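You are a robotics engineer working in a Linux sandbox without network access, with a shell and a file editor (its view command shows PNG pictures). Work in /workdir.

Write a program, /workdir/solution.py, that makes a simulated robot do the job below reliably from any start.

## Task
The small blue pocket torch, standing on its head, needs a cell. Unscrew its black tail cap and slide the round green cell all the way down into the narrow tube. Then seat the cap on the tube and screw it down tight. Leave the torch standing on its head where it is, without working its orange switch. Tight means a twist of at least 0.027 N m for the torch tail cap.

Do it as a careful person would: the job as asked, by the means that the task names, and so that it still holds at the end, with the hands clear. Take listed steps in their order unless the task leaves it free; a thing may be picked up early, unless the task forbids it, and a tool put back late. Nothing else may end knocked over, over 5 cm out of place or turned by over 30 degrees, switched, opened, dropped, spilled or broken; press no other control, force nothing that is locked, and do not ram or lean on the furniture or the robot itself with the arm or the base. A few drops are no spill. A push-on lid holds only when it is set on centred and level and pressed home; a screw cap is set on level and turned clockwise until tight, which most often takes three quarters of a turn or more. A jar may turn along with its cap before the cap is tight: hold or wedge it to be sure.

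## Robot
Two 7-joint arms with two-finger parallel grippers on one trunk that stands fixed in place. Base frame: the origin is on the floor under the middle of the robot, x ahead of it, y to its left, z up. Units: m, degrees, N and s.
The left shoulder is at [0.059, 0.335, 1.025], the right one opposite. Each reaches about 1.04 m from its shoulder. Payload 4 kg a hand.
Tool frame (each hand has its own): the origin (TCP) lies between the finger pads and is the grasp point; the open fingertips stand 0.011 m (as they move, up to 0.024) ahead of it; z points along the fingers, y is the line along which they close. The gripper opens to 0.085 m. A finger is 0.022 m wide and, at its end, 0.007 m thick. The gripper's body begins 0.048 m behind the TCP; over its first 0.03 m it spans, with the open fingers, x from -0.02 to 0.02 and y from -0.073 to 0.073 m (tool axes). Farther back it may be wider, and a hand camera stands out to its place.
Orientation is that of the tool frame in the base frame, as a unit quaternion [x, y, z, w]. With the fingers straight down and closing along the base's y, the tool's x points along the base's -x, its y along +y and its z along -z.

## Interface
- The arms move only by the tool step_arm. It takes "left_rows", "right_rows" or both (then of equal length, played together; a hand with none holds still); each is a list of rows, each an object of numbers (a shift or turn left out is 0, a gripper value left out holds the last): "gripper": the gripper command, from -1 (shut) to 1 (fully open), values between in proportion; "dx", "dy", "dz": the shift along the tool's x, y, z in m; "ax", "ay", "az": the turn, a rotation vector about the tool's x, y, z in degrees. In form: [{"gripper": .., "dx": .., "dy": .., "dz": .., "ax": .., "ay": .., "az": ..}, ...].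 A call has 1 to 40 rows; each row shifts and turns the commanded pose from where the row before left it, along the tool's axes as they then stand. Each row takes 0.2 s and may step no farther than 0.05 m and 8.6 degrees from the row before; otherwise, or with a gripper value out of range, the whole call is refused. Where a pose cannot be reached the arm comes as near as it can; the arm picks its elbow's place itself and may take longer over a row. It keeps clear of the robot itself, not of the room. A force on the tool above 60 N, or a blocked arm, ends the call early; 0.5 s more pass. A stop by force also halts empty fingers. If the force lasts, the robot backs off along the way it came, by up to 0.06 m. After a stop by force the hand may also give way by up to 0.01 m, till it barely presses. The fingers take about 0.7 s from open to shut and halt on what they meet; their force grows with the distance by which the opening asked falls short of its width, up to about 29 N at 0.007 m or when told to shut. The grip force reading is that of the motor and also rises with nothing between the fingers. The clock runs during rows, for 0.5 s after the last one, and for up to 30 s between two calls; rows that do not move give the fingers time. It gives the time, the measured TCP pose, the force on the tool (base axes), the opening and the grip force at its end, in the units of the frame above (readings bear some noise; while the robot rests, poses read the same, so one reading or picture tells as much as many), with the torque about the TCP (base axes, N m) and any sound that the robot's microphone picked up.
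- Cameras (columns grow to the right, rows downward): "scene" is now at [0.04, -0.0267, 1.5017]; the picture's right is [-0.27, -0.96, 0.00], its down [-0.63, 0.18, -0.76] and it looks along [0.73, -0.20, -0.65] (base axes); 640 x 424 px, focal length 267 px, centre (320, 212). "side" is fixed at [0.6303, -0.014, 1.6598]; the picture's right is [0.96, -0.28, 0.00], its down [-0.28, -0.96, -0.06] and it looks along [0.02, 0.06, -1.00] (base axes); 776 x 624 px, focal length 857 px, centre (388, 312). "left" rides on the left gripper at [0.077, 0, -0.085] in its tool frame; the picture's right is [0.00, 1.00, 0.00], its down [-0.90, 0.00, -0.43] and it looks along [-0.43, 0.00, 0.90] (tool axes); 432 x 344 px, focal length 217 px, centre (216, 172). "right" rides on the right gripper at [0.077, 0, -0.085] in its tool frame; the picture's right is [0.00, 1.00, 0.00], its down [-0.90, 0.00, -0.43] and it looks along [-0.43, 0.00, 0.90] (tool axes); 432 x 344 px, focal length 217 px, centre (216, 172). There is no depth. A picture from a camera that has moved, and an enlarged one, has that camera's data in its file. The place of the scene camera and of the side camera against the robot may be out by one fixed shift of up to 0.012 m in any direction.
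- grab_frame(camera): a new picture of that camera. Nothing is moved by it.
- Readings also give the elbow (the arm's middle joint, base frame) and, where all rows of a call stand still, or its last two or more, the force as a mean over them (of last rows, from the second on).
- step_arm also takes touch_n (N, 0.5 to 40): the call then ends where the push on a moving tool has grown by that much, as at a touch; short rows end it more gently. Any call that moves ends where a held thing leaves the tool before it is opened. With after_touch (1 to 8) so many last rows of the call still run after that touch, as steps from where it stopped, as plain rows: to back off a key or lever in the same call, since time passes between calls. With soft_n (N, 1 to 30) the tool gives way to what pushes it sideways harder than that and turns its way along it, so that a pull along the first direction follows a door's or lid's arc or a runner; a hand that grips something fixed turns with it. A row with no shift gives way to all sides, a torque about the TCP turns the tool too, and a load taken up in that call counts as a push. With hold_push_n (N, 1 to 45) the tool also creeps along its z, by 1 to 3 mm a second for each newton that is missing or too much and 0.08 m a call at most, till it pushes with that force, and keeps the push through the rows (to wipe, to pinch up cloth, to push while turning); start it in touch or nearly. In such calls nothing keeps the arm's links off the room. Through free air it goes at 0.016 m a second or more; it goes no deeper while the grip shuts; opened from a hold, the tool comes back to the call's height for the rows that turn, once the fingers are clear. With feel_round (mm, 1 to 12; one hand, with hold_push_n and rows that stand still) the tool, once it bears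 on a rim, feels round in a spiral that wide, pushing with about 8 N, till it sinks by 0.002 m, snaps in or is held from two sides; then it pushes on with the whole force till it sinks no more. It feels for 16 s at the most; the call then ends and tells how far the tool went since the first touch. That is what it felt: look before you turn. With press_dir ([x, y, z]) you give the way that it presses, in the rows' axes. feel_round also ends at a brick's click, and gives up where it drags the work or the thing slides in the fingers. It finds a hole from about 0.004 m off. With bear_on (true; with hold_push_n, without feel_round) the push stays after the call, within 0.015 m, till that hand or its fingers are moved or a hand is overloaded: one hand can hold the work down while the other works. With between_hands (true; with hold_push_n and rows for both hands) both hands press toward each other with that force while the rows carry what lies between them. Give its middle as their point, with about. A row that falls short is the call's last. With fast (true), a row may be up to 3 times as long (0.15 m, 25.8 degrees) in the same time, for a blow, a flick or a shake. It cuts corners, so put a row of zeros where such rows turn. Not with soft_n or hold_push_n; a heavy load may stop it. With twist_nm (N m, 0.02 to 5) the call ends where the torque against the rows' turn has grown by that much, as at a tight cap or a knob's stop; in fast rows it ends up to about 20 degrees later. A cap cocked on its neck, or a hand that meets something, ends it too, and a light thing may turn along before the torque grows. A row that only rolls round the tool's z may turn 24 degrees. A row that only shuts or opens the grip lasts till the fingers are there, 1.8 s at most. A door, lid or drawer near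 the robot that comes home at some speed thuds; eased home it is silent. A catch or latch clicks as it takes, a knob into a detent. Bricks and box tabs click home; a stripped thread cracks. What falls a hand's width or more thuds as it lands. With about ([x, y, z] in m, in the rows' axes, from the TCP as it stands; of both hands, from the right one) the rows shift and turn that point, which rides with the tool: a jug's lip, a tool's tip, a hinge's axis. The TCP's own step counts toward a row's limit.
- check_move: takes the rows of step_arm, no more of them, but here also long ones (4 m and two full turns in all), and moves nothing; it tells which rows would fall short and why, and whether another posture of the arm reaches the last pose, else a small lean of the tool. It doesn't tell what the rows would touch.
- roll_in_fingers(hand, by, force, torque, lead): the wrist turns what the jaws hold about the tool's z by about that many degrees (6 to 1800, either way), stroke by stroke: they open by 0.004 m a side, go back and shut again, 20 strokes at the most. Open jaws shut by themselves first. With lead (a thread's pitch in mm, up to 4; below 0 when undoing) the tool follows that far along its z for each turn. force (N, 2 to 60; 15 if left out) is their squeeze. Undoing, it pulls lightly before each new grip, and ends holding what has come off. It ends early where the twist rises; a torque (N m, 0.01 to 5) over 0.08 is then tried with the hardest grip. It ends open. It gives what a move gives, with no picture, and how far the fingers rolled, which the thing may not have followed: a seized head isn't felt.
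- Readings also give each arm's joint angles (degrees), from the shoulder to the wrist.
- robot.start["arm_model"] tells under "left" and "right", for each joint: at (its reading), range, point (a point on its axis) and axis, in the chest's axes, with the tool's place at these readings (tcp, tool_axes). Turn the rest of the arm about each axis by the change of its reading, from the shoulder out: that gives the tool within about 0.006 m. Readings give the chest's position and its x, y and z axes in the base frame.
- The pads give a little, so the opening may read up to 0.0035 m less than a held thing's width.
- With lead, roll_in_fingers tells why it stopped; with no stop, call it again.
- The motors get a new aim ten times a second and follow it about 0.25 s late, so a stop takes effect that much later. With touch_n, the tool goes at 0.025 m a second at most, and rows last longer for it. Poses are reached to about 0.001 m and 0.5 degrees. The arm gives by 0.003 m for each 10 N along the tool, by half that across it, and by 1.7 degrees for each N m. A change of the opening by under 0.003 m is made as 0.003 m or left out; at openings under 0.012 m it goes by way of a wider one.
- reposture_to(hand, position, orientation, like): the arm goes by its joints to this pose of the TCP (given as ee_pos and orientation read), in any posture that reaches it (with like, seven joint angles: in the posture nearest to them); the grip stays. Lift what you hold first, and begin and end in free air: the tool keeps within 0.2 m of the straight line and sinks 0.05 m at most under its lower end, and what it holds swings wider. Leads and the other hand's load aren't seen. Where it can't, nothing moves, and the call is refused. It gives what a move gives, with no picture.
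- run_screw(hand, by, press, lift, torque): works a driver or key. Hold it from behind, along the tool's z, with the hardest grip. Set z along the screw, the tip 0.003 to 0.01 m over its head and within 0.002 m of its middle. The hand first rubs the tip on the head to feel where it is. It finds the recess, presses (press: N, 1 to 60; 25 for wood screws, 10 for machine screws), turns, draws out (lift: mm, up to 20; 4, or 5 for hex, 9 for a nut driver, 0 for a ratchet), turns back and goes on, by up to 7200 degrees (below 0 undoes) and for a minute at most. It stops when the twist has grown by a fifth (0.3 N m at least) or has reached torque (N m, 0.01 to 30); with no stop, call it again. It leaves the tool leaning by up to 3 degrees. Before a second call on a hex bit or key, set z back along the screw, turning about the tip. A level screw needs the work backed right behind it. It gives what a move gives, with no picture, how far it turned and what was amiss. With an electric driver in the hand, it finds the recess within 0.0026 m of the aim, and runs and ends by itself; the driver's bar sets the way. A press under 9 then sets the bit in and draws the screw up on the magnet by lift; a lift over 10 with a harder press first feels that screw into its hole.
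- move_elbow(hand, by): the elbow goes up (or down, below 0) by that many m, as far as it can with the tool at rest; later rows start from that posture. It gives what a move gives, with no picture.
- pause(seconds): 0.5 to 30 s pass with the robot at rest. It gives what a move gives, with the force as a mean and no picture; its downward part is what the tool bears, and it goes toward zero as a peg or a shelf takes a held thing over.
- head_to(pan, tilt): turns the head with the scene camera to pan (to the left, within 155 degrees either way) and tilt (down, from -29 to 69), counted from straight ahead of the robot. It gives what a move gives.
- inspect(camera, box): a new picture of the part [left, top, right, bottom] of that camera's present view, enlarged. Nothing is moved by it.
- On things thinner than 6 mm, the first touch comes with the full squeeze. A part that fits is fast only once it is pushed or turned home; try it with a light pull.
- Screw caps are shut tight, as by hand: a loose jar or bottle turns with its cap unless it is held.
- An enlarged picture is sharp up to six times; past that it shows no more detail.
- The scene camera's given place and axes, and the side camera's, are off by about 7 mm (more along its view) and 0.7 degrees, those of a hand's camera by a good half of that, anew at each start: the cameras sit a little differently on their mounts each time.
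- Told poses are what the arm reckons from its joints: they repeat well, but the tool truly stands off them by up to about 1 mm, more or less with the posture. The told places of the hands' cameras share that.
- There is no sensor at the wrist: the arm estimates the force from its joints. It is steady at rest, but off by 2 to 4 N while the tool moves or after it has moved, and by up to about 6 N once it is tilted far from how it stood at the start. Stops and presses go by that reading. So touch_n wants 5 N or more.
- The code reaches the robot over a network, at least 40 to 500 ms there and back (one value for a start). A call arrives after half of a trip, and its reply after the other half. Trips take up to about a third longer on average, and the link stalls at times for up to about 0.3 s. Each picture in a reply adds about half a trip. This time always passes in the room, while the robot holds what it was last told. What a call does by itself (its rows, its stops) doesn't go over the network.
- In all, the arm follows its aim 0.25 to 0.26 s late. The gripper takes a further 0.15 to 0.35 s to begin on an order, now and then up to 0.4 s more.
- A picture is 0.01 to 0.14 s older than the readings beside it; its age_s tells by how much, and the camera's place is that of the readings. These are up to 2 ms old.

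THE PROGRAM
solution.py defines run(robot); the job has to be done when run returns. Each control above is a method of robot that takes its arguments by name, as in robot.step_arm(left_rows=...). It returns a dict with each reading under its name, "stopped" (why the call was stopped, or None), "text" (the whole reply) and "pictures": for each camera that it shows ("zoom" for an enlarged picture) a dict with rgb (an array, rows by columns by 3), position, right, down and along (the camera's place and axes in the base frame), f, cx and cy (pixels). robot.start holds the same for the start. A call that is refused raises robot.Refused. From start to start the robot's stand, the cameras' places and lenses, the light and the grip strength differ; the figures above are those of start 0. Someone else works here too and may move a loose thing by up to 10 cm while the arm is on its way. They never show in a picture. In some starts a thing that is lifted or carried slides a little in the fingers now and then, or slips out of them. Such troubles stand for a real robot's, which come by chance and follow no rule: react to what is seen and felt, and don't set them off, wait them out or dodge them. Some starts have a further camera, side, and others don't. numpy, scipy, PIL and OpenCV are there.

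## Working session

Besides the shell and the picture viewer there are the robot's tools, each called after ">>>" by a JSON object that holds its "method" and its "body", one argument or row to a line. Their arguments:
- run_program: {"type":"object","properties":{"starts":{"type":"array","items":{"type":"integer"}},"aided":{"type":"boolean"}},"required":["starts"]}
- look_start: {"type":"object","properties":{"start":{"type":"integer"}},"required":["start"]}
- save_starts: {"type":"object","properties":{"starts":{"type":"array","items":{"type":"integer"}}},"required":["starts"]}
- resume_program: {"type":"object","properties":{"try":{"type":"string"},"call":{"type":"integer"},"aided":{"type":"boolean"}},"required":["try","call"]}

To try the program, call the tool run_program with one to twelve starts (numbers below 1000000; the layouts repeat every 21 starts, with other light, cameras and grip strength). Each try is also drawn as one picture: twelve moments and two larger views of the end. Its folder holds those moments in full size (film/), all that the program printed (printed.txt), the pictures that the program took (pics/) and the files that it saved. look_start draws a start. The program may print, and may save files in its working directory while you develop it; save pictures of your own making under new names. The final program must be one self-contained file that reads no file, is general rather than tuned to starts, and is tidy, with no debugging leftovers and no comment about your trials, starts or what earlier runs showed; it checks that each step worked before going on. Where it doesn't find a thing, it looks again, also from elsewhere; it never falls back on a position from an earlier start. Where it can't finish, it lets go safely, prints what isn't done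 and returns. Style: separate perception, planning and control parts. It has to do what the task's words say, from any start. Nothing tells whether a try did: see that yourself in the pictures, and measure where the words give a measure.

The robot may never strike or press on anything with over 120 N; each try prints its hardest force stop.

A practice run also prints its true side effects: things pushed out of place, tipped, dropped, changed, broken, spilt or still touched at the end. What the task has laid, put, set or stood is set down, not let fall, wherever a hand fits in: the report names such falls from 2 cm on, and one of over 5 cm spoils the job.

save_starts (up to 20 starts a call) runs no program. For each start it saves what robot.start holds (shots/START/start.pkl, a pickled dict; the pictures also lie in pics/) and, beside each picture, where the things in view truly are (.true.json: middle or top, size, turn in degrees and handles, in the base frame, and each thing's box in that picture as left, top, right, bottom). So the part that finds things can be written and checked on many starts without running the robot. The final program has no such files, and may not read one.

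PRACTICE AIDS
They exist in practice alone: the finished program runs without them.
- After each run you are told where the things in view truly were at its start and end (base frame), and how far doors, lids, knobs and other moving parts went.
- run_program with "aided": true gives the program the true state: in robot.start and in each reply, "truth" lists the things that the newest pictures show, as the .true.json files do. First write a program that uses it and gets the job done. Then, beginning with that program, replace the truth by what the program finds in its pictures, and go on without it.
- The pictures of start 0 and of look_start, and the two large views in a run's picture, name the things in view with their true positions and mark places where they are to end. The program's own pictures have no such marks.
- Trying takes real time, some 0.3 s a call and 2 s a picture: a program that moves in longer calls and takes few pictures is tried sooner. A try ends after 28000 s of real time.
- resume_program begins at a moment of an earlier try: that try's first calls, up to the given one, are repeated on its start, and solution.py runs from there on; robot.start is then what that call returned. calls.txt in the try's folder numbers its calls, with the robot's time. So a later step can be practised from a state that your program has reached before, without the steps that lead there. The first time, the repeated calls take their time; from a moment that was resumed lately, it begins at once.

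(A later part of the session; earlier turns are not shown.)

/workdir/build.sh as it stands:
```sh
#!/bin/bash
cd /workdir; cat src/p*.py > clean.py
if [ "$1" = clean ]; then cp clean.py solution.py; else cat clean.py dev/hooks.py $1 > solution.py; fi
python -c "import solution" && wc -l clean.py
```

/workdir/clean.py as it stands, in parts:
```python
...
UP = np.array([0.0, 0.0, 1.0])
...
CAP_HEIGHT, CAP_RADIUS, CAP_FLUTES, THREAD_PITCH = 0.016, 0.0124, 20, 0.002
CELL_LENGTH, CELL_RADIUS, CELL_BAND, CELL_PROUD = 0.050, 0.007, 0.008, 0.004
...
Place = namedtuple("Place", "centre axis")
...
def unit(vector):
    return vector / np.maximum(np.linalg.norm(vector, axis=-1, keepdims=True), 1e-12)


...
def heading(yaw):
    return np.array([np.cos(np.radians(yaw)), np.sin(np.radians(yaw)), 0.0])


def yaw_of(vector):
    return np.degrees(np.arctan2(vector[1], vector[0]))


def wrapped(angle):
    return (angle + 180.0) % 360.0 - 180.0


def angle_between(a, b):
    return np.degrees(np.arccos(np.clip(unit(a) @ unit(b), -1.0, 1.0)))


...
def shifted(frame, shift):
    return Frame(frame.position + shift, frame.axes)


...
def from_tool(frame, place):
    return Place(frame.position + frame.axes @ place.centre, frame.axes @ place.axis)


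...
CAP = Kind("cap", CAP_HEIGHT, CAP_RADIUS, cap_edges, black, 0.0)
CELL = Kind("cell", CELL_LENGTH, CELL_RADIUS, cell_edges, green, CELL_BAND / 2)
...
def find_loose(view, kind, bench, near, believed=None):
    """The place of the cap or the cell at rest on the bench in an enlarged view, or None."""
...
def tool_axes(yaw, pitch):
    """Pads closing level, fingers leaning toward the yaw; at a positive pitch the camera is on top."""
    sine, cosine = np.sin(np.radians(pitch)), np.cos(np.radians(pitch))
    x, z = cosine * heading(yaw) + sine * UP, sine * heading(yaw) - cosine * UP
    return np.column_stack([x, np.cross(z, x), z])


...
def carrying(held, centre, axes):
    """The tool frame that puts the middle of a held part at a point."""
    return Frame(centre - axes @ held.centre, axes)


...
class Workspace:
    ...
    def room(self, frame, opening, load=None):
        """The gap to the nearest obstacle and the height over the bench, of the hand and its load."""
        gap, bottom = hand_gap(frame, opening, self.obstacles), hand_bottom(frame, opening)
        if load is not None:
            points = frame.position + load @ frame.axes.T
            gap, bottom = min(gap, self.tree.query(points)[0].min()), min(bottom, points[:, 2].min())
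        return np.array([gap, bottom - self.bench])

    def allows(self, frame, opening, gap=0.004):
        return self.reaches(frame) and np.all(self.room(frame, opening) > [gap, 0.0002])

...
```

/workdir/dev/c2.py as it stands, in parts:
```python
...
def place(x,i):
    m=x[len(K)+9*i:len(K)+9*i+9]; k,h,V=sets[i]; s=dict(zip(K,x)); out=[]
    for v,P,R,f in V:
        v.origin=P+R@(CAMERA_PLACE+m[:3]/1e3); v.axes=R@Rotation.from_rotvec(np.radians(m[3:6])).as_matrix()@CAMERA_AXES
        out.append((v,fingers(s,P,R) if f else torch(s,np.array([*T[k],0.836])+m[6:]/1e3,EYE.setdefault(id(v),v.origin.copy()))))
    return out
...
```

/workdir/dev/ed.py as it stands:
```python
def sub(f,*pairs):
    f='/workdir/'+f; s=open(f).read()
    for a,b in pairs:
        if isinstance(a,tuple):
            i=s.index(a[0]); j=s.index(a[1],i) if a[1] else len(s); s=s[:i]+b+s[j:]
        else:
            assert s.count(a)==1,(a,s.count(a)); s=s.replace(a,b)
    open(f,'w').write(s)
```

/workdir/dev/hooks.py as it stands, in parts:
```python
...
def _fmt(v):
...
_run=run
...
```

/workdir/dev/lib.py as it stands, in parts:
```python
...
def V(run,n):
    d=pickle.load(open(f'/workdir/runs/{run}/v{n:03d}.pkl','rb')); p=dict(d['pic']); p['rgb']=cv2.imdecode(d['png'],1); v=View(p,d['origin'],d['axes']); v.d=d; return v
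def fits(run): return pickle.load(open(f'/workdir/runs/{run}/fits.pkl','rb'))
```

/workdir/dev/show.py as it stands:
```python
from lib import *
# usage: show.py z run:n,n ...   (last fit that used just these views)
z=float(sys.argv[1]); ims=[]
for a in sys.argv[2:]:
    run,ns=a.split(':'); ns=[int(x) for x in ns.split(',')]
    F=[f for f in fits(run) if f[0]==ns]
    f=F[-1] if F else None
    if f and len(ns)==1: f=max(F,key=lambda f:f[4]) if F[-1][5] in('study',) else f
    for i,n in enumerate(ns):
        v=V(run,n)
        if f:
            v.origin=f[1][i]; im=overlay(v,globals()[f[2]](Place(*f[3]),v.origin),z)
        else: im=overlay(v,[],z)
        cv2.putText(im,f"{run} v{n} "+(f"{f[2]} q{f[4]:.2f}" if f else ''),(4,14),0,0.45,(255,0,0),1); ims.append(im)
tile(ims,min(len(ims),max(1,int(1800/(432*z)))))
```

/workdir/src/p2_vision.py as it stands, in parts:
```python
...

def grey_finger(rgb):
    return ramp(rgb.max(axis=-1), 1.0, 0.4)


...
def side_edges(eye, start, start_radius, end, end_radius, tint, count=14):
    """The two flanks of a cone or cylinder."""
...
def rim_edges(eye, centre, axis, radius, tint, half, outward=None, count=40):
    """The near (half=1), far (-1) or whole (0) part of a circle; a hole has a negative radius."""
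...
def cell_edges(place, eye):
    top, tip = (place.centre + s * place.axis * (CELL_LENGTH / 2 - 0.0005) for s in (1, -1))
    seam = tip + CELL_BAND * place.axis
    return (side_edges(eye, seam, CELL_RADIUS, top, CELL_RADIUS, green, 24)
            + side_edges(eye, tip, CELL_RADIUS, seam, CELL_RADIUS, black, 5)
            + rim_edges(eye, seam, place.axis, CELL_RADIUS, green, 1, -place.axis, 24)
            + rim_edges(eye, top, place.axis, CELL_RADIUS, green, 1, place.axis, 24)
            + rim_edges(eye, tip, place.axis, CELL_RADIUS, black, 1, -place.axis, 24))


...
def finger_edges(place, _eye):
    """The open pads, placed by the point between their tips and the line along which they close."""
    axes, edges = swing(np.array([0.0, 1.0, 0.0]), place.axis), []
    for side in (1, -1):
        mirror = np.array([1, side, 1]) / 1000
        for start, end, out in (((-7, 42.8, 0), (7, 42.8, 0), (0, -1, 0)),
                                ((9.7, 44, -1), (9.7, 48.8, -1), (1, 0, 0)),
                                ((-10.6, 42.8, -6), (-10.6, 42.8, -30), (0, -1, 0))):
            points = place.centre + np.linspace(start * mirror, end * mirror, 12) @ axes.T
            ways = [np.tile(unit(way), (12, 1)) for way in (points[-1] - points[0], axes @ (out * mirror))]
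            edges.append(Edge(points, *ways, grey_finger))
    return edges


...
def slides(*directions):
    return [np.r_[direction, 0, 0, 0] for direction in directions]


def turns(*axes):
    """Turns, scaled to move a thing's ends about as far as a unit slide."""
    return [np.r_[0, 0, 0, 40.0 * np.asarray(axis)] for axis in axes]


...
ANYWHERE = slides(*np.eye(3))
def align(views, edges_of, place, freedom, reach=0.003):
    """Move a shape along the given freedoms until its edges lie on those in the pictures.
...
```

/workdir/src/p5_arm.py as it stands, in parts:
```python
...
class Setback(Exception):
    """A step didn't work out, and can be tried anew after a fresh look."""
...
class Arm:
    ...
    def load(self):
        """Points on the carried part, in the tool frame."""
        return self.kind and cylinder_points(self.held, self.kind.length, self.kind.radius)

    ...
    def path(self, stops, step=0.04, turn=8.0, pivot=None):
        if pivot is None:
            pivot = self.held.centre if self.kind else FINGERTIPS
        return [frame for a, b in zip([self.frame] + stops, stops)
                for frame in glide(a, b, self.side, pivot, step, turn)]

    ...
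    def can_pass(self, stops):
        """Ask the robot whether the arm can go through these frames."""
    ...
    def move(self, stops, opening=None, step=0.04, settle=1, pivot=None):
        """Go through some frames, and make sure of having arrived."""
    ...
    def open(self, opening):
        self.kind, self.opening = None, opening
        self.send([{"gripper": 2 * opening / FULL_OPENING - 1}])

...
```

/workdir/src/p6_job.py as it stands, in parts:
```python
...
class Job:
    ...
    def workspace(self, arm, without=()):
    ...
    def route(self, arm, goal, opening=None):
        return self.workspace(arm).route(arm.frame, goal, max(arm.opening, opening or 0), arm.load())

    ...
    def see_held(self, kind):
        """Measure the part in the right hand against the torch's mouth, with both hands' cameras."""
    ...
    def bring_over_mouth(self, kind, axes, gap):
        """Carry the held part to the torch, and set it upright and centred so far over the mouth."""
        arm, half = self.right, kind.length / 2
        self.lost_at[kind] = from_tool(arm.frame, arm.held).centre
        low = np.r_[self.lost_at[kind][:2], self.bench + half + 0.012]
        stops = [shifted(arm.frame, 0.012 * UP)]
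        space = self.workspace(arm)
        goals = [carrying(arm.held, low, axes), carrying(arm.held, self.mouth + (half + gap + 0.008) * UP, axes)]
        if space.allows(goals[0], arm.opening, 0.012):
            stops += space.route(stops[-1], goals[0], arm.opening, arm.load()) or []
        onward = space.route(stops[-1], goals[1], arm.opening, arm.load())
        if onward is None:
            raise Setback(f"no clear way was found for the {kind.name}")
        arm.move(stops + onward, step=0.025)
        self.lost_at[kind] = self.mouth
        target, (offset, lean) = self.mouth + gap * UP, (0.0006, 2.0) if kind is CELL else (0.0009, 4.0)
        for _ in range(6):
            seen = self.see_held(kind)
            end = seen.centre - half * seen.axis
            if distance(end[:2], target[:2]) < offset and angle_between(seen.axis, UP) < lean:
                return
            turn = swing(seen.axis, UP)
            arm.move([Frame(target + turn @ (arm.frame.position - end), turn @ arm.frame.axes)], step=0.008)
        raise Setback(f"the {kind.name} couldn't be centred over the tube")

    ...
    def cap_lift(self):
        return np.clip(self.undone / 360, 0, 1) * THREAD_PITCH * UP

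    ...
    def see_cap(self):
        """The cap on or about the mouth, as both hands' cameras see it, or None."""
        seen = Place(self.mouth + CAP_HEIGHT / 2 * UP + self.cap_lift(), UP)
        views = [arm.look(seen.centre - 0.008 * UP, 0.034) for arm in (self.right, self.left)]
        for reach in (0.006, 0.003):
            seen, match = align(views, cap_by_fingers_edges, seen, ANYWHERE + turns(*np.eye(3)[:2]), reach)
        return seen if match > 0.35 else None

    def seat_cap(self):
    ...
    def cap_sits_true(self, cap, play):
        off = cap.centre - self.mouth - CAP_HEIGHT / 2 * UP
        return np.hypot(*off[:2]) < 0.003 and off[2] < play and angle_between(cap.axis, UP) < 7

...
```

```bash
cd /workdir; for s in 0 1 2; do grep -E "see_held|see_cap|turn undone (13|4|-)|pick_up" runs/023_start$s/log.txt | cut -c1-170; echo; done; sed -n '/unscrew/,$p' runs/023_start5/log.txt | grep -v "turn undone" | cut -c1-190
```

```text
  86.3 pick_up(right cell G(y90 p55 w0.014 c10.67)) -> None el 1.05 1.10 R[-46, 54, -12, 56, 101] v17 cpu0.3
  93.8  see_held(cell) -> [733.3  97.4 873.6] ax(y-113 t0.3) q0.50 off [ 1.5 -2.2 37.7] T [732.  98. 873.] y-13.0 t90 v19 cpu0.2
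  95.6  see_held(cell) -> [731.3  99.6 866. ] ax(y98 t0.3) q0.45 off [-0.4 -0.1 30.2] T [730. 100. 864.] y-65.0 t90 v21 cpu0.2
 111.3 pick_up(right cap G(y75 p30 w0.0248 c0.15)) -> None el 1.05 1.21 R[-4, 57, -30, 46, 75] v24 cpu0.4
 114.5  see_held(cap) -> [731.6  99.8 859. ] ax(y71 t1.4) q0.66 off [-0.1  0.2 23.2] T [731. 100. 859.] y-76.0 t1 v26 cpu0.2
 119.6 see_cap() -> [732.1  99.9 845.6] ax(y147 t5.2) q0.77 off [0.4 0.3 9.7] T [731. 101. 846.] y-76.0 t0 v28 cpu0.2
 159.1   turn undone 41 ph -5.6/0.13 area 12.2 w 0.0252 tq -0.06 0.2 T -88.0 cap -36.0 v34
 163.9   turn undone 13 ph 2.0/0.04 area 11.8 w 0.0252 tq -0.1 0.46 T -88.0 cap -63.0 v40
 165.7   turn undone 4 ph -7.4/0.10 area 11.8 w 0.0252 tq -0.03 0.32 T -89.0 cap -73.0 v42
 167.2   turn undone -6 ph 6.7/0.08 area 12.7 w 0.0252 tq -0.09 0.31 T -89.0 cap -76.0 v44
 168.8   turn undone -15 ph 3.2/0.05 area 13.0 w 0.0248 tq 0.05 0.25 T -89.0 cap -76.0 v46
 175.4   turn undone -15 ph -6.2/0.11 area 11.7 w 0.0248 tq 0.04 0.33 T -88.0 cap -76.0 v48
 176.9   turn undone -24 ph -8.1/0.09 area 13.2 w 0.0248 tq 0.17 0.03 T -90.0 cap -77.0 v50
 179.0   turn undone -34 ph -7.7/0.11 area 10.1 w 0.0252 tq 0.13 0.22 T -90.0 cap -77.0 v52
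 182.4 see_cap() -> [731.9 100.4 843.7] ax(y145 t3.4) q0.83 off [0.1 0.8 7.9] T [731. 101. 844.] y-77.0 t0 v54 cpu0.2

  95.4 pick_up(right cell G(y90 p55 w0.014 c10.67)) -> None el 1.11 1.13 R[-46, 69, -13, 47, 104] v17 cpu0.3
 102.2  see_held(cell) -> [679.9  98.2 872.1] ax(y94 t0.2) q0.44 off [-1.5 -0.9 36.3] T [679.  99. 870.] y-153.0 t90 v19 cpu0.2
 104.2  see_held(cell) -> [681.7  99.1 865.3] ax(y96 t0.2) q0.43 off [ 0.3  0.  29.5] T [681. 100. 863.] y-162.0 t90 v21 cpu0.2
 121.4 pick_up(right cap G(y75 p30 w0.0248 c0.15)) -> None el 1.11 1.25 R[2, 72, -42, 41, 85] v24 cpu0.4
 124.7  see_held(cap) -> [681.6  98.9 858.8] ax(y55 t0.3) q0.68 off [ 0.2 -0.2 23. ] T [682. 100. 859.] y-76.0 t0 v26 cpu0.2
 129.7 see_cap() -> [681.3  98.3 845.1] ax(y148 t5.2) q0.77 off [-0.1 -0.8  9.3] T [681. 100. 846.] y-76.0 t0 v28 cpu0.2
 172.2   turn undone 41 ph -4.6/0.14 area 7.3 w 0.0252 tq 0.2 -0.12 T -89.0 cap -35.0 v34
 178.0   turn undone 13 ph 3.7/0.12 area 9.6 w 0.0252 tq 0.34 -0.09 T -89.0 cap -63.0 v40
 179.9   turn undone 4 ph -6.5/0.12 area 8.6 w 0.0252 tq 0.42 -0.06 T -89.0 cap -72.0 v42
 181.8   turn undone -6 ph 5.8/0.10 area 9.4 w 0.0252 tq 0.58 -0.23 T -89.0 cap -77.0 v44
 183.8   turn undone -15 ph 1.1/0.03 area 9.2 w 0.0249 tq 0.41 -0.22 T -89.0 cap -77.0 v46
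 190.6   turn undone -15 ph -7.4/0.14 area 8.0 w 0.0249 tq 0.13 -0.09 T -89.0 cap -76.0 v48
 192.6   turn undone -24 ph -7.7/0.18 area 7.6 w 0.0249 tq 0.31 -0.23 T -89.0 cap -77.0 v50
 194.5   turn undone -34 ph -7.2/0.13 area 7.7 w 0.0252 tq 0.5 -0.12 T -89.0 cap -76.0 v52
 198.8 see_cap() -> [680.9  98.8 843.2] ax(y160 t2.6) q0.83 off [-0.5 -0.3  7.4] T [681. 100. 844.] y-76.0 t0 v54 cpu0.2

  86.9 pick_up(right cell G(y90 p55 w0.014 c10.67)) -> None el 1.09 1.09 R[-50, 53, -6, 60, 101] v17 cpu0.3
  93.6  see_held(cell) -> [730.   47.9 873.9] ax(y59 t0.1) q0.45 off [-1.5 -1.7 37.9] T [729.  48. 871.] y107.0 t90 v19 cpu0.2
  95.2  see_held(cell) -> [732.   49.3 864.5] ax(y129 t0.1) q0.44 off [ 0.5 -0.3 28.6] T [731.  49. 862.] y106.0 t90 v21 cpu0.2
  96.6  see_held(cell) -> [731.   49.4 865.8] ax(y72 t0.1) q0.42 off [-0.5 -0.2 29.8] T [730.  49. 863.] y106.0 t90 v23 cpu0.2
 111.6 pick_up(right cap G(y75 p30 w0.0248 c0.15)) -> None el 1.09 1.23 R[-10, 62, -25, 45, 78] v26 cpu0.4
 114.7  see_held(cap) -> [730.7  49.4 858.2] ax(y69 t0.9) q0.63 off [-0.8 -0.2 22.3] T [730.  49. 858.] y-74.0 t0 v28 cpu0.2
 118.9 see_cap() -> [731.2  49.3 845.5] ax(y156 t5.8) q0.76 off [-0.2 -0.3  9.5] T [730.  49. 846.] y-74.0 t0 v30 cpu0.2
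 157.7   turn undone 41 ph -3.6/0.09 area 9.5 w 0.0252 tq 0.02 0.44 T -88.0 cap -34.0 v36
 161.6   turn undone 13 ph 3.9/0.08 area 11.1 w 0.0252 tq 0.14 0.22 T -88.0 cap -63.0 v42
 162.9   turn undone 4 ph -8.6/0.06 area 11.9 w 0.0252 tq 0.04 0.16 T -88.0 cap -72.0 v44
 164.3   turn undone -6 ph 7.3/0.09 area 11.5 w 0.0248 tq 0.1 0.33 T -88.0 cap -74.0 v46
 166.2   turn undone -15 ph 1.2/0.05 area 11.0 w 0.0248 tq 0.24 0.26 T -89.0 cap -74.0 v48
 172.3   turn undone -15 ph -4.5/0.17 area 9.5 w 0.0248 tq -0.1 0.24 T -88.0 cap -74.0 v50
 173.6   turn undone -24 ph -7.4/0.10 area 10.4 w 0.0248 tq 0.36 0.19 T -90.0 cap -75.0 v52
 174.9   turn undone -34 ph -7.2/0.08 area 9.1 w 0.0252 tq 0.16 0.17 T -90.0 cap -75.0 v54
 178.5 see_cap() -> [730.9  49.9 843.7] ax(y167 t4.2) q0.78 off [-0.6  0.3  7.8] T [730.  50. 844.] y-75.0 t0 v56 cpu0.2

  73.9 unscrew() -> None el 1.09 1.22 R[-26, 44, -1, 57, 55] v13 cpu0.2
  77.5  feel_to(F[712.9 -23.2 786.9] [75. 75. 30.] 5) -> 0  v13 cpu0.0
         hollow_look v14 0.004
  79.9  study(right cap [714.2 -18.2 767. ]) -> True [714.7 -19.8 768. ] ax(y0 t0.0) T [714. -19. 768.] y-74.0 t0 v14 cpu0.2
  79.9 put_down(right F[712.9 -23.2 787.9] [75. 75. 30.]) -> None el 1.09 1.23 R[-29, 61, -1, 45, 62] v14 cpu0.3
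  79.9 tube_state() -> empty q0.55 [ 0.  -0.1  0.3] v15 cpu0.1
  79.9 tube_state() -> empty q0.54 [-0.  0. -0.] v16 cpu0.0
  83.4  study(right cell [ 712.3 -103.2  766.8]) -> True [ 711.4 -101.3  766.8] ax(y-90 t90.0) T [ 710. -100.  767.] y90.0 t0 v17 cpu0.3
  87.1  feel_to(F[ 711.2 -131.6  783.8] [89.7 89.7 55. ]) -> 0  v17 cpu0.0
  88.5 pick_up(right cell G(y90 p55 w0.014 c0.67)) -> None el 1.09 1.09 R[-50, 53, -6, 59, 101] v17 cpu0.3
        stopped: stopped in row 5 (right hand): the held thing left the tool; the commanded pose is now the measured one
  90.1 bring_over_mouth(cell [..] 0.004) -> EXC  v17 cpu0.1
Setback: the cell slipped out of the fingers.
  92.8 tube_state() -> empty q0.53 [-0.1 -0.1  0.1] v18 cpu0.1
  95.8  view_from(right [ 711.4 -101.3  760. ] 0.3 0) -> None el 1.09 1.36 R[-15, 80, -9, 40, 39] v18 cpu0.0
  95.8  study(right cell [ 711.5 -108.5  767. ]) -> True [ 710.7 -111.8  785. ] ax(y0 t0.0) T [ 710. -102.  767.] y89.0 t11 v20 cpu0.2
  95.8 search(cell) -> None  v20 cpu0.3
  99.0  study(right cell [ 710.7 -111.8  785. ]) -> True [ 711.4 -103.5  767. ] ax(y-91 t90.0) T [ 710. -102.  767.] y89.0 t11 v21 cpu0.2
  99.0 pick_up(right cell G(y75 p30 w0.014 c0.15)) -> EXC  v21 cpu0.3
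Setback: the cell lay otherwise than was thought.
 101.9 tube_state() -> empty q0.54 [-0. -0.  0.] v22 cpu0.1
 104.0  study(right cell [ 711.4 -103.5  767. ]) -> True [ 711.5 -102.8  767. ] ax(y-91 t90.0) T [ 710. -102.  767.] y89.0 t11 v23 cpu0.2
 106.9  feel_to(F[ 711.1 -133.1  783.8] [89.2 89.2 55. ]) -> 0  v23 cpu0.0
 108.3 pick_up(right cell G(y89 p55 w0.014 c0.67)) -> None el 1.09 1.10 R[-46, 54, -11, 59, 103] v23 cpu0.2
 115.0  see_held(cell) -> [733.5  47.9 873.4] ax(y-26 t0.2) q0.47 off [ 1.2 -1.5 37.4] T [731.  49. 873.] y-116.0 t89 v25 cpu0.2
 117.0  see_held(cell) -> [732.9  49.5 866.5] ax(y-12 t0.2) q0.43 off [ 0.5  0.1 30.5] T [731.  50. 864.] y-118.0 t89 v27 cpu0.3
 117.0 bring_over_mouth(cell [..] 0.004) -> None el 1.09 1.31 R[1, 72, 20, 29, 146] v27 cpu0.6
 120.1 feel_to(F[715.5  45.5 863.5] [194.9  15.1  34.8]) -> 0  v27 cpu0.0
 122.6 tube_state() -> loaded q0.67 [-0.  0. -0.] v28 cpu0.1
 122.6 tube_state() -> loaded q0.65 [-0. -0.  0.] v29 cpu0.1
         hollow_look v30 0.004
 128.1  study(right cap [714.7 -19.8 768. ]) -> True [714.8 -19.6 768. ] ax(y0 t0.0) T [714. -19. 768.] y-74.0 t0 v30 cpu0.4
 131.3  feel_to(F[713.5 -24.7 787.9] [75. 75. 30.]) -> 0  v30 cpu0.0
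 133.0 pick_up(right cap G(y75 p30 w0.0248 c0.15)) -> None el 1.09 1.23 R[-5, 62, -31, 46, 80] v30 cpu0.4
 136.1  see_held(cap) -> [732.5  49.8 859.5] ax(y84 t0.7) q0.59 off [ 0.2  0.4 23.5] T [732.  51. 860.] y-74.0 t0 v32 cpu0.1
 136.1 bring_over_mouth(cap [..] 0.007) -> None el 1.09 1.23 R[0, 45, -28, 59, 66] v32 cpu0.2
 138.3 feel_to(F[731.1  45.3 865.1] [74.6 74.4 30. ] 5) -> 0.001292  v32 cpu0.0
 140.8 see_cap() -> [733.   49.4 845.1] ax(y161 t8.6) q0.71 off [ 0.6 -0.1  9.1] T [731.  51. 846.] y-75.0 t0 v34 cpu0.1
 144.6  feel_to(F[731.7  44.3 865. ] [75. 75. 30.]) -> 0  v34 cpu0.0
 144.6 reach_cap(False [ 0.6 -0.1  1.1]) -> None Stroke(pitch=30, low=0, high=75) v34 cpu0.1
 147.4 feel_to(F[731.7  44.3 877. ] [75. 75. 30.] 8) -> 0  v34 cpu0.0
Setback: the cap sat askew.
 152.8  feel_to(F[712.9 -23.2 786.9] [75. 75. 30.] 5) -> 0  v34 cpu0.0
         hollow_look v35 0.004
 155.8  study(right cap [714.2 -18.2 767. ]) -> True [715.5 -17.8 768. ] ax(y0 t0.0) T [714. -17. 768.] y-75.0 t0 v35 cpu0.4
 155.8 put_down(right F[712.9 -23.2 787.9] [75. 75. 30.]) -> None el 1.09 1.24 R[-4, 61, -30, 49, 79] v35 cpu0.5
 158.8 tube_state() -> loaded q0.66 [ 1.   0.6 -0.6] v36 cpu0.1
         hollow_look v37 0.004
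 161.3  study(right cap [715.5 -17.8 768. ]) -> True [715.7 -17.8 768. ] ax(y0 t0.0) T [714. -17. 768.] y-75.0 t0 v37 cpu0.4
 164.4  feel_to(F[714.4 -22.8 787.9] [75. 75. 30.]) -> 0  v37 cpu0.0
 166.4 pick_up(right cap G(y75 p30 w0.0248 c0.15)) -> None el 1.09 1.22 R[-6, 61, -30, 46, 80] v37 cpu0.4
 169.3  see_held(cap) -> [731.3  49.5 859.8] ax(y76 t1.0) q0.58 off [-1.1  0.  23.8] T [731.  50. 859.] y-75.0 t0 v39 cpu0.2
 171.2  see_held(cap) -> [733.2  48.6 850.6] ax(y80 t3.2) q0.65 off [ 0.9 -0.9 14.6] T [733.  50. 851.] y-75.0 t1 v41 cpu0.2
 172.8  see_held(cap) -> [732.   50.4 851.2] ax(y-103 t2.7) q0.62 off [-0.4  0.9 15.2] T [731.  51. 851.] y-74.0 t4 v43 cpu0.2
 174.4  see_held(cap) -> [732.4  49.4 851.2] ax(y-115 t0.5) q0.58 off [ 0.1 -0.  15.2] T [732.  50. 851.] y-75.0 t1 v45 cpu0.2
 174.4 bring_over_mouth(cap [..] 0.007) -> None el 1.09 1.23 R[-2, 47, -29, 57, 68] v45 cpu0.8
 177.8 feel_to(F[731.   44.3 864.1] [75.1 74.9 31.2] 5) -> 0  v45 cpu0.0
 181.0 see_cap() -> [732.8  48.7 845.8] ax(y132 t3.5) q0.78 off [ 0.4 -0.7  9.8] T [731.  50. 846.] y-74.0 t0 v47 cpu0.2
 184.8   feel_to(F[731.   44.4 865.9] [75. 75. 30.]) -> 0  v47 cpu0.0
 184.8  reach_cap(False [0. 0. 2.]) -> None Stroke(pitch=30, low=0, high=75) v47 cpu0.1
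 243.1 screw_down() -> True el 1.09 1.27 R[4, 58, -28, 46, 49] v71 cpu1.6
 243.1 see_cap() -> [732.7  48.8 843.7] ax(y128 t5.2) q0.85 off [ 0.3 -0.6  7.7] T [731.  50. 844.] y-74.0 t0 v73 cpu0.2
 249.5  release_torch() -> None  v73 cpu0.0
 249.5  see_torch(left) -> 0.0007522 [732.6  49.2 836.7] q0.87 T [731.  50. 798.] y-88.0 t0 v74 cpu0.3
 252.4 clear_hands() -> None el 1.39 1.39 R[-13, 91, -41, 47, 88] L[9, 88, -50, 63, 103] v74 cpu0.4
The cell is in and the cap is tight.
```

```bash
cd /workdir/dev; python show.py 1.35 023_start5:33,34 023_start5:20 023_start2:29,30 023_start5:19; cat > t.py <<'E'
from lib import *
for f in fits('023_start5'):
    if f[0]==[20]: print(f[3][0]*1000,f[3][1],f[4])
E
python t.py
```

```text
[ 711.87 -111.73  767.01] [0.01 1.   0.  ] 0.45677462220191956
[ 715.53 -108.09  767.01] [-0.97  0.26  0.  ] 0.06782539933919907
[ 711.97 -104.02  767.01] [-0.01 -1.    0.  ] 0.653538703918457
[ 707.66 -106.11  767.01] [ 0.97 -0.24  0.  ] 0.058363642543554306
[ 710.74 -111.8   785.01] [0. 0. 1.] 0.7631149291992188
[ 710.85 -111.76  785.01] [ 0.  0. -1.] 0.7507016658782959
```

View /workdir/viz/m.png

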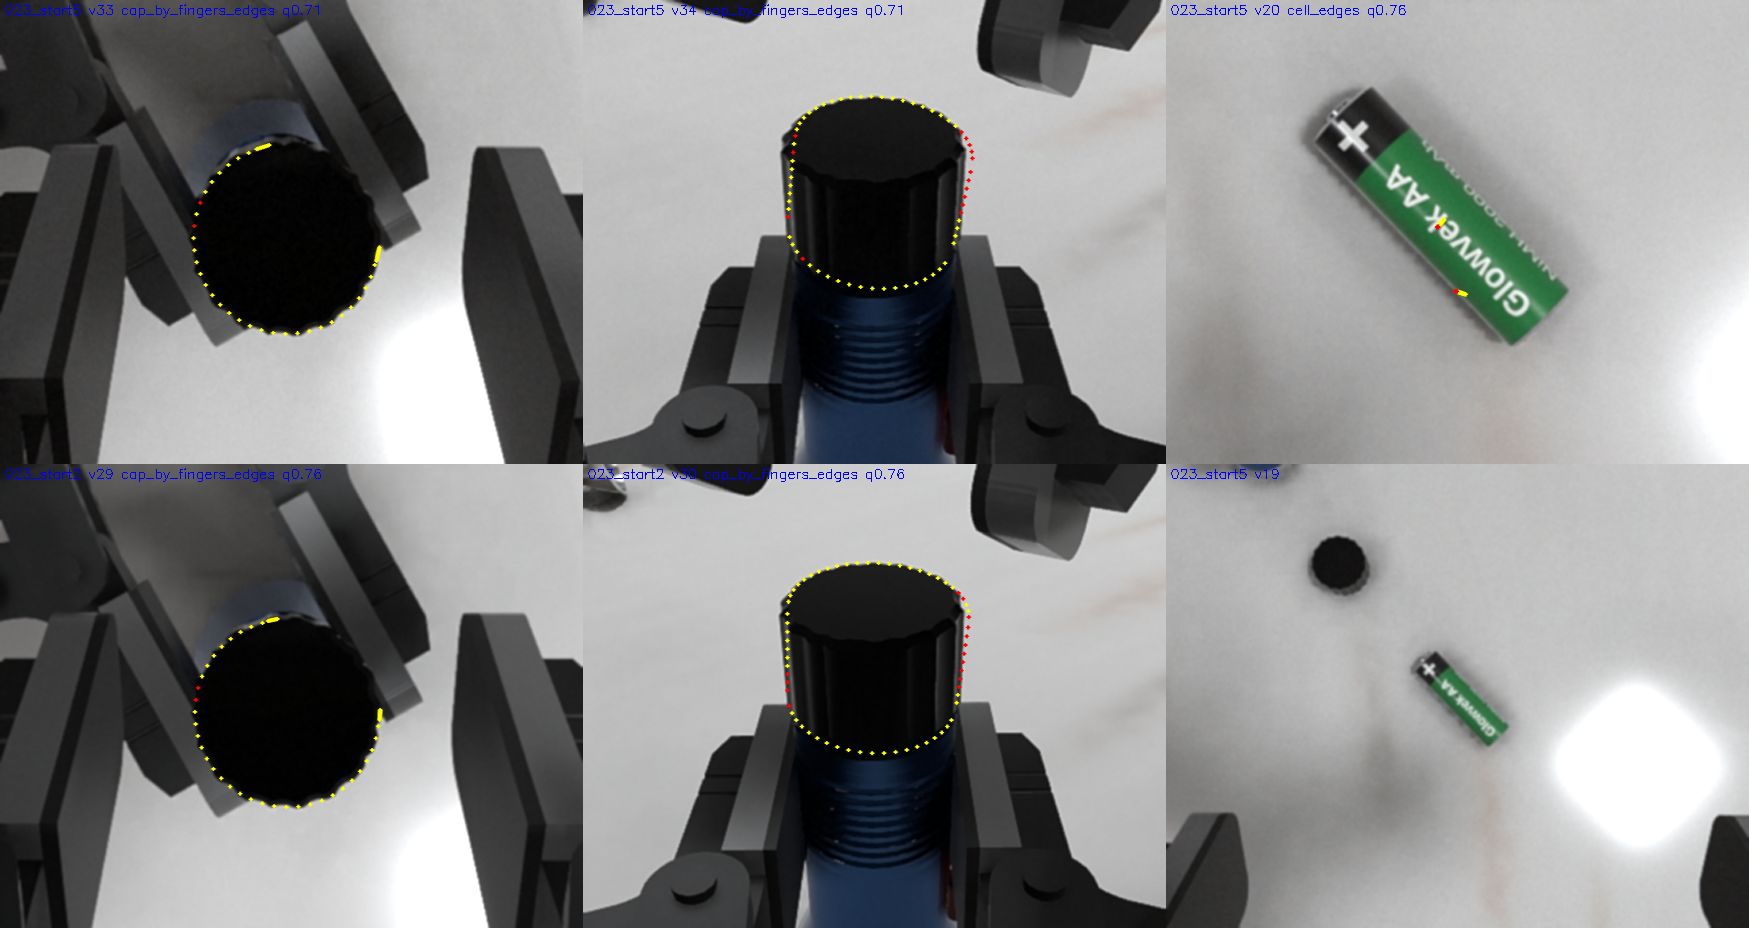

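```bash
cd /workdir/dev; cat > e.py <<'E'
from ed import sub
sub('src/p2_vision.py',('''    seam = tip + CELL_BAND * place.axis
    return (side_edges(eye, seam, CELL_RADIUS, top, CELL_RADIUS, green, 24)
''','''    seam, facing = tip + CELL_BAND * place.axis, unit(eye - place.centre) @ place.axis
    end = rim_edges(eye, top if facing > 0 else tip, place.axis, CELL_RADIUS, grey, -1, count=80)
    return (end * int(abs(facing) > 0.93) + side_edges(eye, seam, CELL_RADIUS, top, CELL_RADIUS, green, 24)
'''),('def grey_finger(','def grey('),('*ways, grey_finger','*ways, grey'))
sub('src/p6_job.py',('''            seen, match = align(views, cap_by_fingers_edges, seen, ANYWHERE + turns(*np.eye(3)[:2]), reach)
        return seen if match > 0.35 else None
''','''            seen, match = align(views, cap_edges, seen, ANYWHERE + tilts, reach)
        from_side, _ = align(views[1:], cap_edges, seen, slides(*views[1].axes.T[:2]) + tilts, 0.002)
        return Place(seen.centre, from_side.axis) if match > 0.35 else None
'''),('''        seen = Place(self.mouth + CAP_HEIGHT / 2 * UP + self.cap_lift(), UP)
''','''        seen, tilts = Place(self.mouth + CAP_HEIGHT / 2 * UP + self.cap_lift(), UP), turns(*np.eye(3)[:2])
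'''))
E
python e.py; cat > t.py <<'E'
from lib import *
for run in sorted(os.path.basename(r) for r in glob.glob('../runs/02[23]*')):
    done=set()
    for f in fits(run):
        if f[5]=='see_cap' and len(f[0])==2 and tuple(f[0]) not in done:
            done.add(tuple(f[0])); views=[V(run,n) for n in f[0]]; m=views[0].d['mouth']
            seen=Place(m+0.009*UP,UP); tilts=turns(*np.eye(3)[:2])
            for reach in (0.006,0.003): seen,q=align(views,cap_edges,seen,ANYWHERE+tilts,reach)
            s2,q2=align(views[1:],cap_edges,seen,slides(*views[1].axes.T[:2])+tilts,0.002)
            t=views[0].d['truth']['torch tail cap']
            print(run,f[0],(seen.centre-m)*1000,f"t{angle_between(seen.axis,UP):.1f} q{q:.2f} |",(s2.centre-m)*1000,f"t{angle_between(s2.axis,UP):.1f} y{yaw_of(s2.axis):.0f} q{q2:.2f}",t['centre'][2],t['tilt'])
v=V('023_start5',20); print(find_loose(v,CELL,0.760,np.array([.7115,-.1085,.767])))
E
python t.py
```

```text
022_start3 [29, 30] [ 0.15 -0.57  9.77] t2.3 q0.60 | [ 0.34 -0.5   9.73] t2.5 y93 q0.90 0.846 0
022_start3 [55, 56] [-0.06 -0.6   8.49] t0.6 q0.54 | [ 0.1  -0.56  8.48] t2.0 y43 q0.74 0.844 0
022_start4 [32, 33] [ 0.04  0.82 10.63] t0.6 q0.76 | [ 0.09  0.89 10.53] t2.4 y74 q0.90 0.846 1
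022_start4 [58, 59] [ 0.2  -0.37  7.53] t3.1 q0.73 | [ 0.23 -0.36  7.53] t2.8 y104 q0.81 0.844 0
023_start0 [27, 28] [ 0.14  0.8  10.28] t1.8 q0.66 | [ 0.37  0.99 10.04] t3.9 y104 q0.83 0.846 0
023_start0 [53, 54] [0.11 1.06 8.12] t1.2 q0.74 | [0.25 1.14 8.06] t2.6 y105 q0.87 0.844 0
023_start1 [27, 28] [-0.05 -0.12  9.96] t1.9 q0.79 | [ 0.02 -0.07  9.9 ] t0.5 y71 q0.87 0.846 0
023_start1 [53, 54] [-0.22  0.5   8.05] t2.1 q0.75 | [-0.09  0.55  8.01] t1.0 y-48 q0.91 0.844 0
023_start2 [29, 30] [-0.18  0.35 10.16] t2.0 q0.76 | [-0.02  0.38 10.18] t0.4 y-31 q0.94 0.846 0
023_start2 [55, 56] [-0.27  0.82  8.23] t3.7 q0.69 | [0.05 0.87 8.28] t1.2 y-47 q0.92 0.844 0
023_start5 [33, 34] [0.85 0.91 9.77] t2.4 q0.60 | [1.03 0.98 9.73] t2.5 y95 q0.92 0.846 0
023_start5 [46, 47] [ 0.22 -0.62 10.06] t1.6 q0.86 | [ 0.39 -0.54 10.  ] t2.2 y97 q0.91 0.846 0
023_start5 [72, 73] [0.1  0.15 8.42] t0.5 q0.78 | [0.18 0.19 8.39] t0.9 y105 q0.92 0.844 0
Place(centre=array([ 0.71, -0.1 ,  0.77]), axis=array([-0.01, -1.  ,  0.  ]))
```

```bash
cd /workdir/dev; cat > e.py <<'E'
from ed import sub
sub('src/p6_job.py',('''            seen, match = align(views, cap_edges, seen, ANYWHERE + tilts, reach)
        from_side, _ = align(views[1:], cap_edges, seen, slides(*views[1].axes.T[:2]) + tilts, 0.002)
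        return Place(seen.centre, from_side.axis) if match > 0.35 else None
''','''            seen, match = align(views, cap_edges, seen, ANYWHERE + turns(*np.eye(3)[:2]), reach)
        return seen if match > 0.35 else None
'''),('''        seen, tilts = Place(self.mouth + CAP_HEIGHT / 2 * UP + self.cap_lift(), UP), turns(*np.eye(3)[:2])
''','''        seen = Place(self.mouth + CAP_HEIGHT / 2 * UP + self.cap_lift(), UP)
'''),('angle_between(cap.axis, UP) < 7','angle_between(cap.axis, UP) < 9'),
('''        for _ in range(6):
            seen = self.see_held(kind)''','''        for leeway in np.linspace(1.0, 1.75, 6):
            seen = self.see_held(kind)'''),
('''< offset and angle_between(seen.axis, UP) < lean:''','''< leeway * offset and angle_between(seen.axis, UP) < leeway * lean:'''))
E
python e.py; cat > chaos.py <<'E'

# ---- dev scenario: let go of the part on purpose, a few times, to exercise the recoveries
def scenario(robot):
    rng=np.random.default_rng(int(abs(robot.start['right_ee_pos'][0]*1e4+robot.start['left_ee_pos'][1]*7e4))+SEED)
    left={CELL:DROPS[0],CAP:DROPS[1]}
    orig=Job.bring_over_mouth
    def bring(s,kind,axes,gap):
        arm=s.right
        if left[kind]<=0: return orig(s,kind,axes,gap)
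        left[kind]-=1
        s.lost_at[kind]=from_tool(arm.frame,arm.held).centre
        arm.move([shifted(arm.frame,0.012*UP)])
        for _ in range(300):
            ax=tool_axes(rng.uniform(-180,180),rng.uniform(-60,60))
            if abs(wrapped(yaw_of(ax[:,2])-40))>70: continue
            if kind is CELL and rng.random()<0.5 and abs((ax@arm.held.axis)[2])<0.99: continue
            spot=s.mouth+rng.uniform(0.03,0.11)*heading(rng.uniform(-180,0))
            spot[2]=s.bench+kind.length/2+rng.uniform(0.004,HIGH)
            goal=carrying(arm.held,spot,ax)
            sp=s.workspace(arm)
            if not(sp.allows(goal,0.045,0.008) and sp.room(goal,0.045,arm.load())[0]>0.006): continue
            stops=s.route(arm,goal)
            if stops and arm.can_pass(stops): break
        arm.move(stops,step=0.025); print('   DROP',kind.name,_fmt(from_tool(arm.frame,arm.held)))
        arm.open(0.04)
        raise Setback("dropped on purpose")
    Job.bring_over_mouth=bring
    _run(robot)
SEED=0; DROPS=(3,3); HIGH=0.06
E
cd ..; ./build.sh dev/chaos.py
```

```text
1498 clean.py
```

>>> {"method": "run_program", "body": {
  "starts": [3,4,6,7],
  "aided": true
}}

```text
start 3: the program ran to its end; ended at 497 s after 398 calls; force stops 0; side effects: none; picture: runs/024_start3/film.png
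truly, at the start (base frame, m): pocket torch middle [0.73, 0.1, 0.798], turned -90.0 degrees; rechargeable cell middle [0.71, -0.05, 0.767], turned 90.0 degrees; pocket torch tube top [0.73, 0.1, 0.79], turned -90.0 degrees; torch tail cap middle [0.73, 0.1, 0.844], turned -90.0 degrees; pocket torch switch middle [0.715, 0.1, 0.802], slid to -0.0 (shut 0.0, open 0.006)
truly, at the end (base frame, m): pocket torch middle [0.73, 0.1, 0.798], turned -88.0 degrees; rechargeable cell middle [0.813, 0.016, 0.767], turned 90.0 degrees; pocket torch tube top [0.73, 0.1, 0.79], turned -88.0 degrees; torch tail cap middle [0.715, 0.039, 0.768], turned -71.0 degrees; pocket torch switch middle [0.715, 0.099, 0.802], slid to -0.0 (shut 0.0, open 0.006); stylus middle [0.87, -0.301, 0.764], turned 75.0 degrees; torch reflector middle [0.961, -0.157, 0.777], turned -58.0 degrees; cell tester sliding contact middle [0.94, 0.495, 0.79], slid to 0.0 (shut 0.0, open 0.012); treble knob middle [0.899, 0.152, 0.771], turned to 50.0 degrees (shut -135.0, open 135.0); cell tester middle [0.96, 0.455, 0.776], turned -90.0 degrees; bass knob middle [0.904, 0.133, 0.771], turned to -0.0 degrees (shut -135.0, open 135.0); black lamp wire middle [0.989, -0.137, 0.782]; red clip jaw middle [0.98, -0.079, 0.767], turned to -0.0 degrees (shut 0.0, open 14.0); yellow lamp wire middle [0.995, -0.147, 0.779]; sponge middle [0.72, 0.7, 0.776]; red clip middle [0.979, -0.079, 0.764], turned 164.0 degrees
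truly, parts that move: pocket torch switch slides from 0 (shut) to 6 (open) mm: -0 at the start, -0 to -0 on the way, -0 at the end; bass knob turns from -135 (shut) to 135 (open) degrees: -0 at the start, -0 to -0 on the way, -0 at the end; treble knob turns from -135 (shut) to 135 (open) degrees: 50 at the start, 50 to 50 on the way, 50 at the end; volume knob turns from 0 (shut) to 270 (open) degrees: 70 at the start, 70 to 70 on the way, 70 at the end; red clip jaw turns from 0 (shut) to 14 (open) degrees: -0 at the start, -0 to -0 on the way, -0 at the end; small black clip jaw turns from 0 (shut) to 14 (open) degrees: -0 at the start, -0 to -0 on the way, -0 at the end; cell tester sliding contact slides from 0 (shut) to 12 (open) mm: 0 at the start, 0 to 0 on the way, 0 at the end; phone power button slides from 0 (shut) to 0 (open) mm: -0 at the start, -0 to -0 on the way, -0 at the end
14 setbacks; Not done: put the cell in, screw the cap on.

start 4: the program ran to its end; ended at 661 s after 720 calls; force stops 0; side effects: none; picture: runs/024_start4/film.png
truly, at the start (base frame, m): pocket torch middle [0.68, 0.1, 0.798], turned -90.0 degrees; rechargeable cell middle [0.66, -0.05, 0.767], turned 90.0 degrees; pocket torch tube top [0.68, 0.1, 0.79], turned -90.0 degrees; torch tail cap middle [0.68, 0.1, 0.844], turned -90.0 degrees; pocket torch switch middle [0.665, 0.1, 0.802], slid to -0.0 (shut 0.0, open 0.006); stylus middle [0.82, -0.301, 0.764], turned 75.0 degrees
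truly, at the end (base frame, m): pocket torch middle [0.68, 0.1, 0.798], turned -87.0 degrees; rechargeable cell middle [0.647, 0.13, 0.767], turned -121.0 degrees; pocket torch tube top [0.68, 0.1, 0.79], turned -87.0 degrees; torch tail cap middle [0.664, 0.032, 0.768], turned -73.0 degrees; pocket torch switch middle [0.665, 0.1, 0.802], slid to -0.0 (shut 0.0, open 0.006); stylus middle [0.82, -0.301, 0.764], turned 75.0 degrees; torch reflector middle [0.911, -0.157, 0.777], turned -58.0 degrees; treble knob middle [0.849, 0.152, 0.771], turned to 50.0 degrees (shut -135.0, open 135.0); cell tester middle [0.91, 0.455, 0.776], turned -90.0 degrees; bass knob middle [0.854, 0.133, 0.771], turned to -0.0 degrees (shut -135.0, open 135.0); black lamp wire middle [0.939, -0.137, 0.782]; sponge middle [0.67, 0.7, 0.776]; red clip jaw middle [0.93, -0.079, 0.767], turned to -0.0 degrees (shut 0.0, open 14.0); yellow lamp wire middle [0.945, -0.147, 0.779]; red clip middle [0.929, -0.079, 0.764], turned 164.0 degrees; red lamp wire middle [0.948, -0.15, 0.781]
truly, parts that move: pocket torch switch slides from 0 (shut) to 6 (open) mm: -0 at the start, -0 to -0 on the way, -0 at the end; bass knob turns from -135 (shut) to 135 (open) degrees: -0 at the start, -0 to -0 on the way, -0 at the end; treble knob turns from -135 (shut) to 135 (open) degrees: 50 at the start, 50 to 50 on the way, 50 at the end; volume knob turns from 0 (shut) to 270 (open) degrees: 70 at the start, 70 to 70 on the way, 70 at the end; red clip jaw turns from 0 (shut) to 14 (open) degrees: -0 at the start, -0 to -0 on the way, -0 at the end; small black clip jaw turns from 0 (shut) to 14 (open) degrees: -0 at the start, -0 to -0 on the way, -0 at the end; cell tester sliding contact slides from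 0 (shut) to 12 (open) mm: 0 at the start, 0 to 0 on the way, 0 at the end; phone power button slides from 0 (shut) to 0 (open) mm: -0 at the start, -0 to -0 on the way, -0 at the end
14 setbacks; Not done: put the cell in, screw the cap on.

start 6: the program ran to its end; ended at 1714 s after 1288 calls; force stops 0; side effects: none; picture: runs/024_start6/film.png
truly, at the start (base frame, m): pocket torch middle [0.73, 0.1, 0.798], turned -90.0 degrees; rechargeable cell middle [0.71, -0.05, 0.767], turned 90.0 degrees; pocket torch tube top [0.73, 0.1, 0.79], turned -90.0 degrees; torch tail cap middle [0.73, 0.1, 0.844], turned -90.0 degrees
truly, at the end (base frame, m): pocket torch middle [0.73, 0.1, 0.798], turned -78.0 degrees; rechargeable cell middle [0.817, 0.014, 0.767], turned 90.0 degrees; pocket torch tube top [0.73, 0.1, 0.79], turned -78.0 degrees; torch tail cap middle [0.712, 0.032, 0.768], turned -75.0 degrees; pocket torch switch middle [0.716, 0.097, 0.802], slid to -0.0 (shut 0.0, open 0.006); stylus middle [0.87, -0.301, 0.764], turned 75.0 degrees; torch reflector middle [0.961, -0.157, 0.777], turned -58.0 degrees; cell tester sliding contact middle [0.94, 0.495, 0.79], slid to 0.0 (shut 0.0, open 0.012); treble knob middle [0.899, 0.152, 0.771], turned to 50.0 degrees (shut -135.0, open 135.0); cell tester middle [0.96, 0.455, 0.776], turned -90.0 degrees; bass knob middle [0.904, 0.133, 0.771], turned to -0.0 degrees (shut -135.0, open 135.0); black lamp wire middle [0.989, -0.137, 0.782]; red clip jaw middle [0.98, -0.079, 0.767], turned to -0.0 degrees (shut 0.0, open 14.0); sponge middle [0.72, 0.7, 0.776]; yellow lamp wire middle [0.995, -0.147, 0.779]; red clip middle [0.979, -0.079, 0.764], turned 164.0 degrees
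truly, parts that move: pocket torch switch slides from 0 (shut) to 6 (open) mm: -0 at the start, -0 to -0 on the way, -0 at the end; volume knob turns from 0 (shut) to 270 (open) degrees: 70 at the start, 70 to 70 on the way, 70 at the end; bass knob turns from -135 (shut) to 135 (open) degrees: -0 at the start, -0 to -0 on the way, -0 at the end; treble knob turns from -135 (shut) to 135 (open) degrees: 50 at the start, 50 to 50 on the way, 50 at the end; red clip jaw turns from 0 (shut) to 14 (open) degrees: -0 at the start, -0 to -0 on the way, -0 at the end; small black clip jaw turns from 0 (shut) to 14 (open) degrees: -0 at the start, -0 to -0 on the way, -0 at the end; cell tester sliding contact slides from 0 (shut) to 12 (open) mm: 0 at the start, 0 to 0 on the way, 0 at the end
14 setbacks; Not done: put the cell in, screw the cap on.

start 7: the program ran to its end; ended at 182 s after 297 calls; force stops 0; side effects: none; picture: runs/024_start7/film.png
truly, at the start (base frame, m): pocket torch middle [0.68, 0.1, 0.798], turned -90.0 degrees; rechargeable cell middle [0.66, -0.05, 0.767], turned 90.0 degrees; pocket torch tube top [0.68, 0.1, 0.79], turned -90.0 degrees; torch tail cap middle [0.68, 0.1, 0.844], turned -90.0 degrees
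truly, at the end (base frame, m): pocket torch middle [0.68, 0.1, 0.798], turned -89.0 degrees; rechargeable cell middle [0.594, 0.041, 0.767], turned 165.0 degrees; pocket torch tube top [0.68, 0.1, 0.79], turned -89.0 degrees; torch tail cap middle [0.664, 0.033, 0.768], turned -74.0 degrees; pocket torch switch middle [0.665, 0.099, 0.802], slid to -0.0 (shut 0.0, open 0.006); stylus middle [0.82, -0.3, 0.764], turned 75.0 degrees; torch reflector middle [0.911, -0.157, 0.777], turned -58.0 degrees; treble knob middle [0.849, 0.152, 0.771], turned to 50.0 degrees (shut -135.0, open 135.0); cell tester middle [0.91, 0.455, 0.776], turned -90.0 degrees; bass knob middle [0.854, 0.133, 0.771], turned to -0.0 degrees (shut -135.0, open 135.0); black lamp wire middle [0.939, -0.137, 0.782]; sponge middle [0.67, 0.7, 0.776]; red clip jaw middle [0.93, -0.078, 0.767], turned to -0.0 degrees (shut 0.0, open 14.0); yellow lamp wire middle [0.945, -0.147, 0.779]; red lamp wire middle [0.948, -0.15, 0.781]; volume knob middle [0.858, 0.114, 0.771], turned to 70.0 degrees (shut 0.0, open 270.0)
truly, parts that move: pocket torch switch slides from 0 (shut) to 6 (open) mm: -0 at the start, -0 to -0 on the way, -0 at the end; bass knob turns from -135 (shut) to 135 (open) degrees: -0 at the start, -0 to -0 on the way, -0 at the end; volume knob turns from 0 (shut) to 270 (open) degrees: 70 at the start, 70 to 70 on the way, 70 at the end; treble knob turns from -135 (shut) to 135 (open) degrees: 50 at the start, 50 to 50 on the way, 50 at the end; red clip jaw turns from 0 (shut) to 14 (open) degrees: -0 at the start, -0 to -0 on the way, -0 at the end; small black clip jaw turns from 0 (shut) to 14 (open) degrees: -0 at the start, -0 to -0 on the way, -0 at the end
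14 setbacks; Not done: put the cell in, screw the cap on.
```

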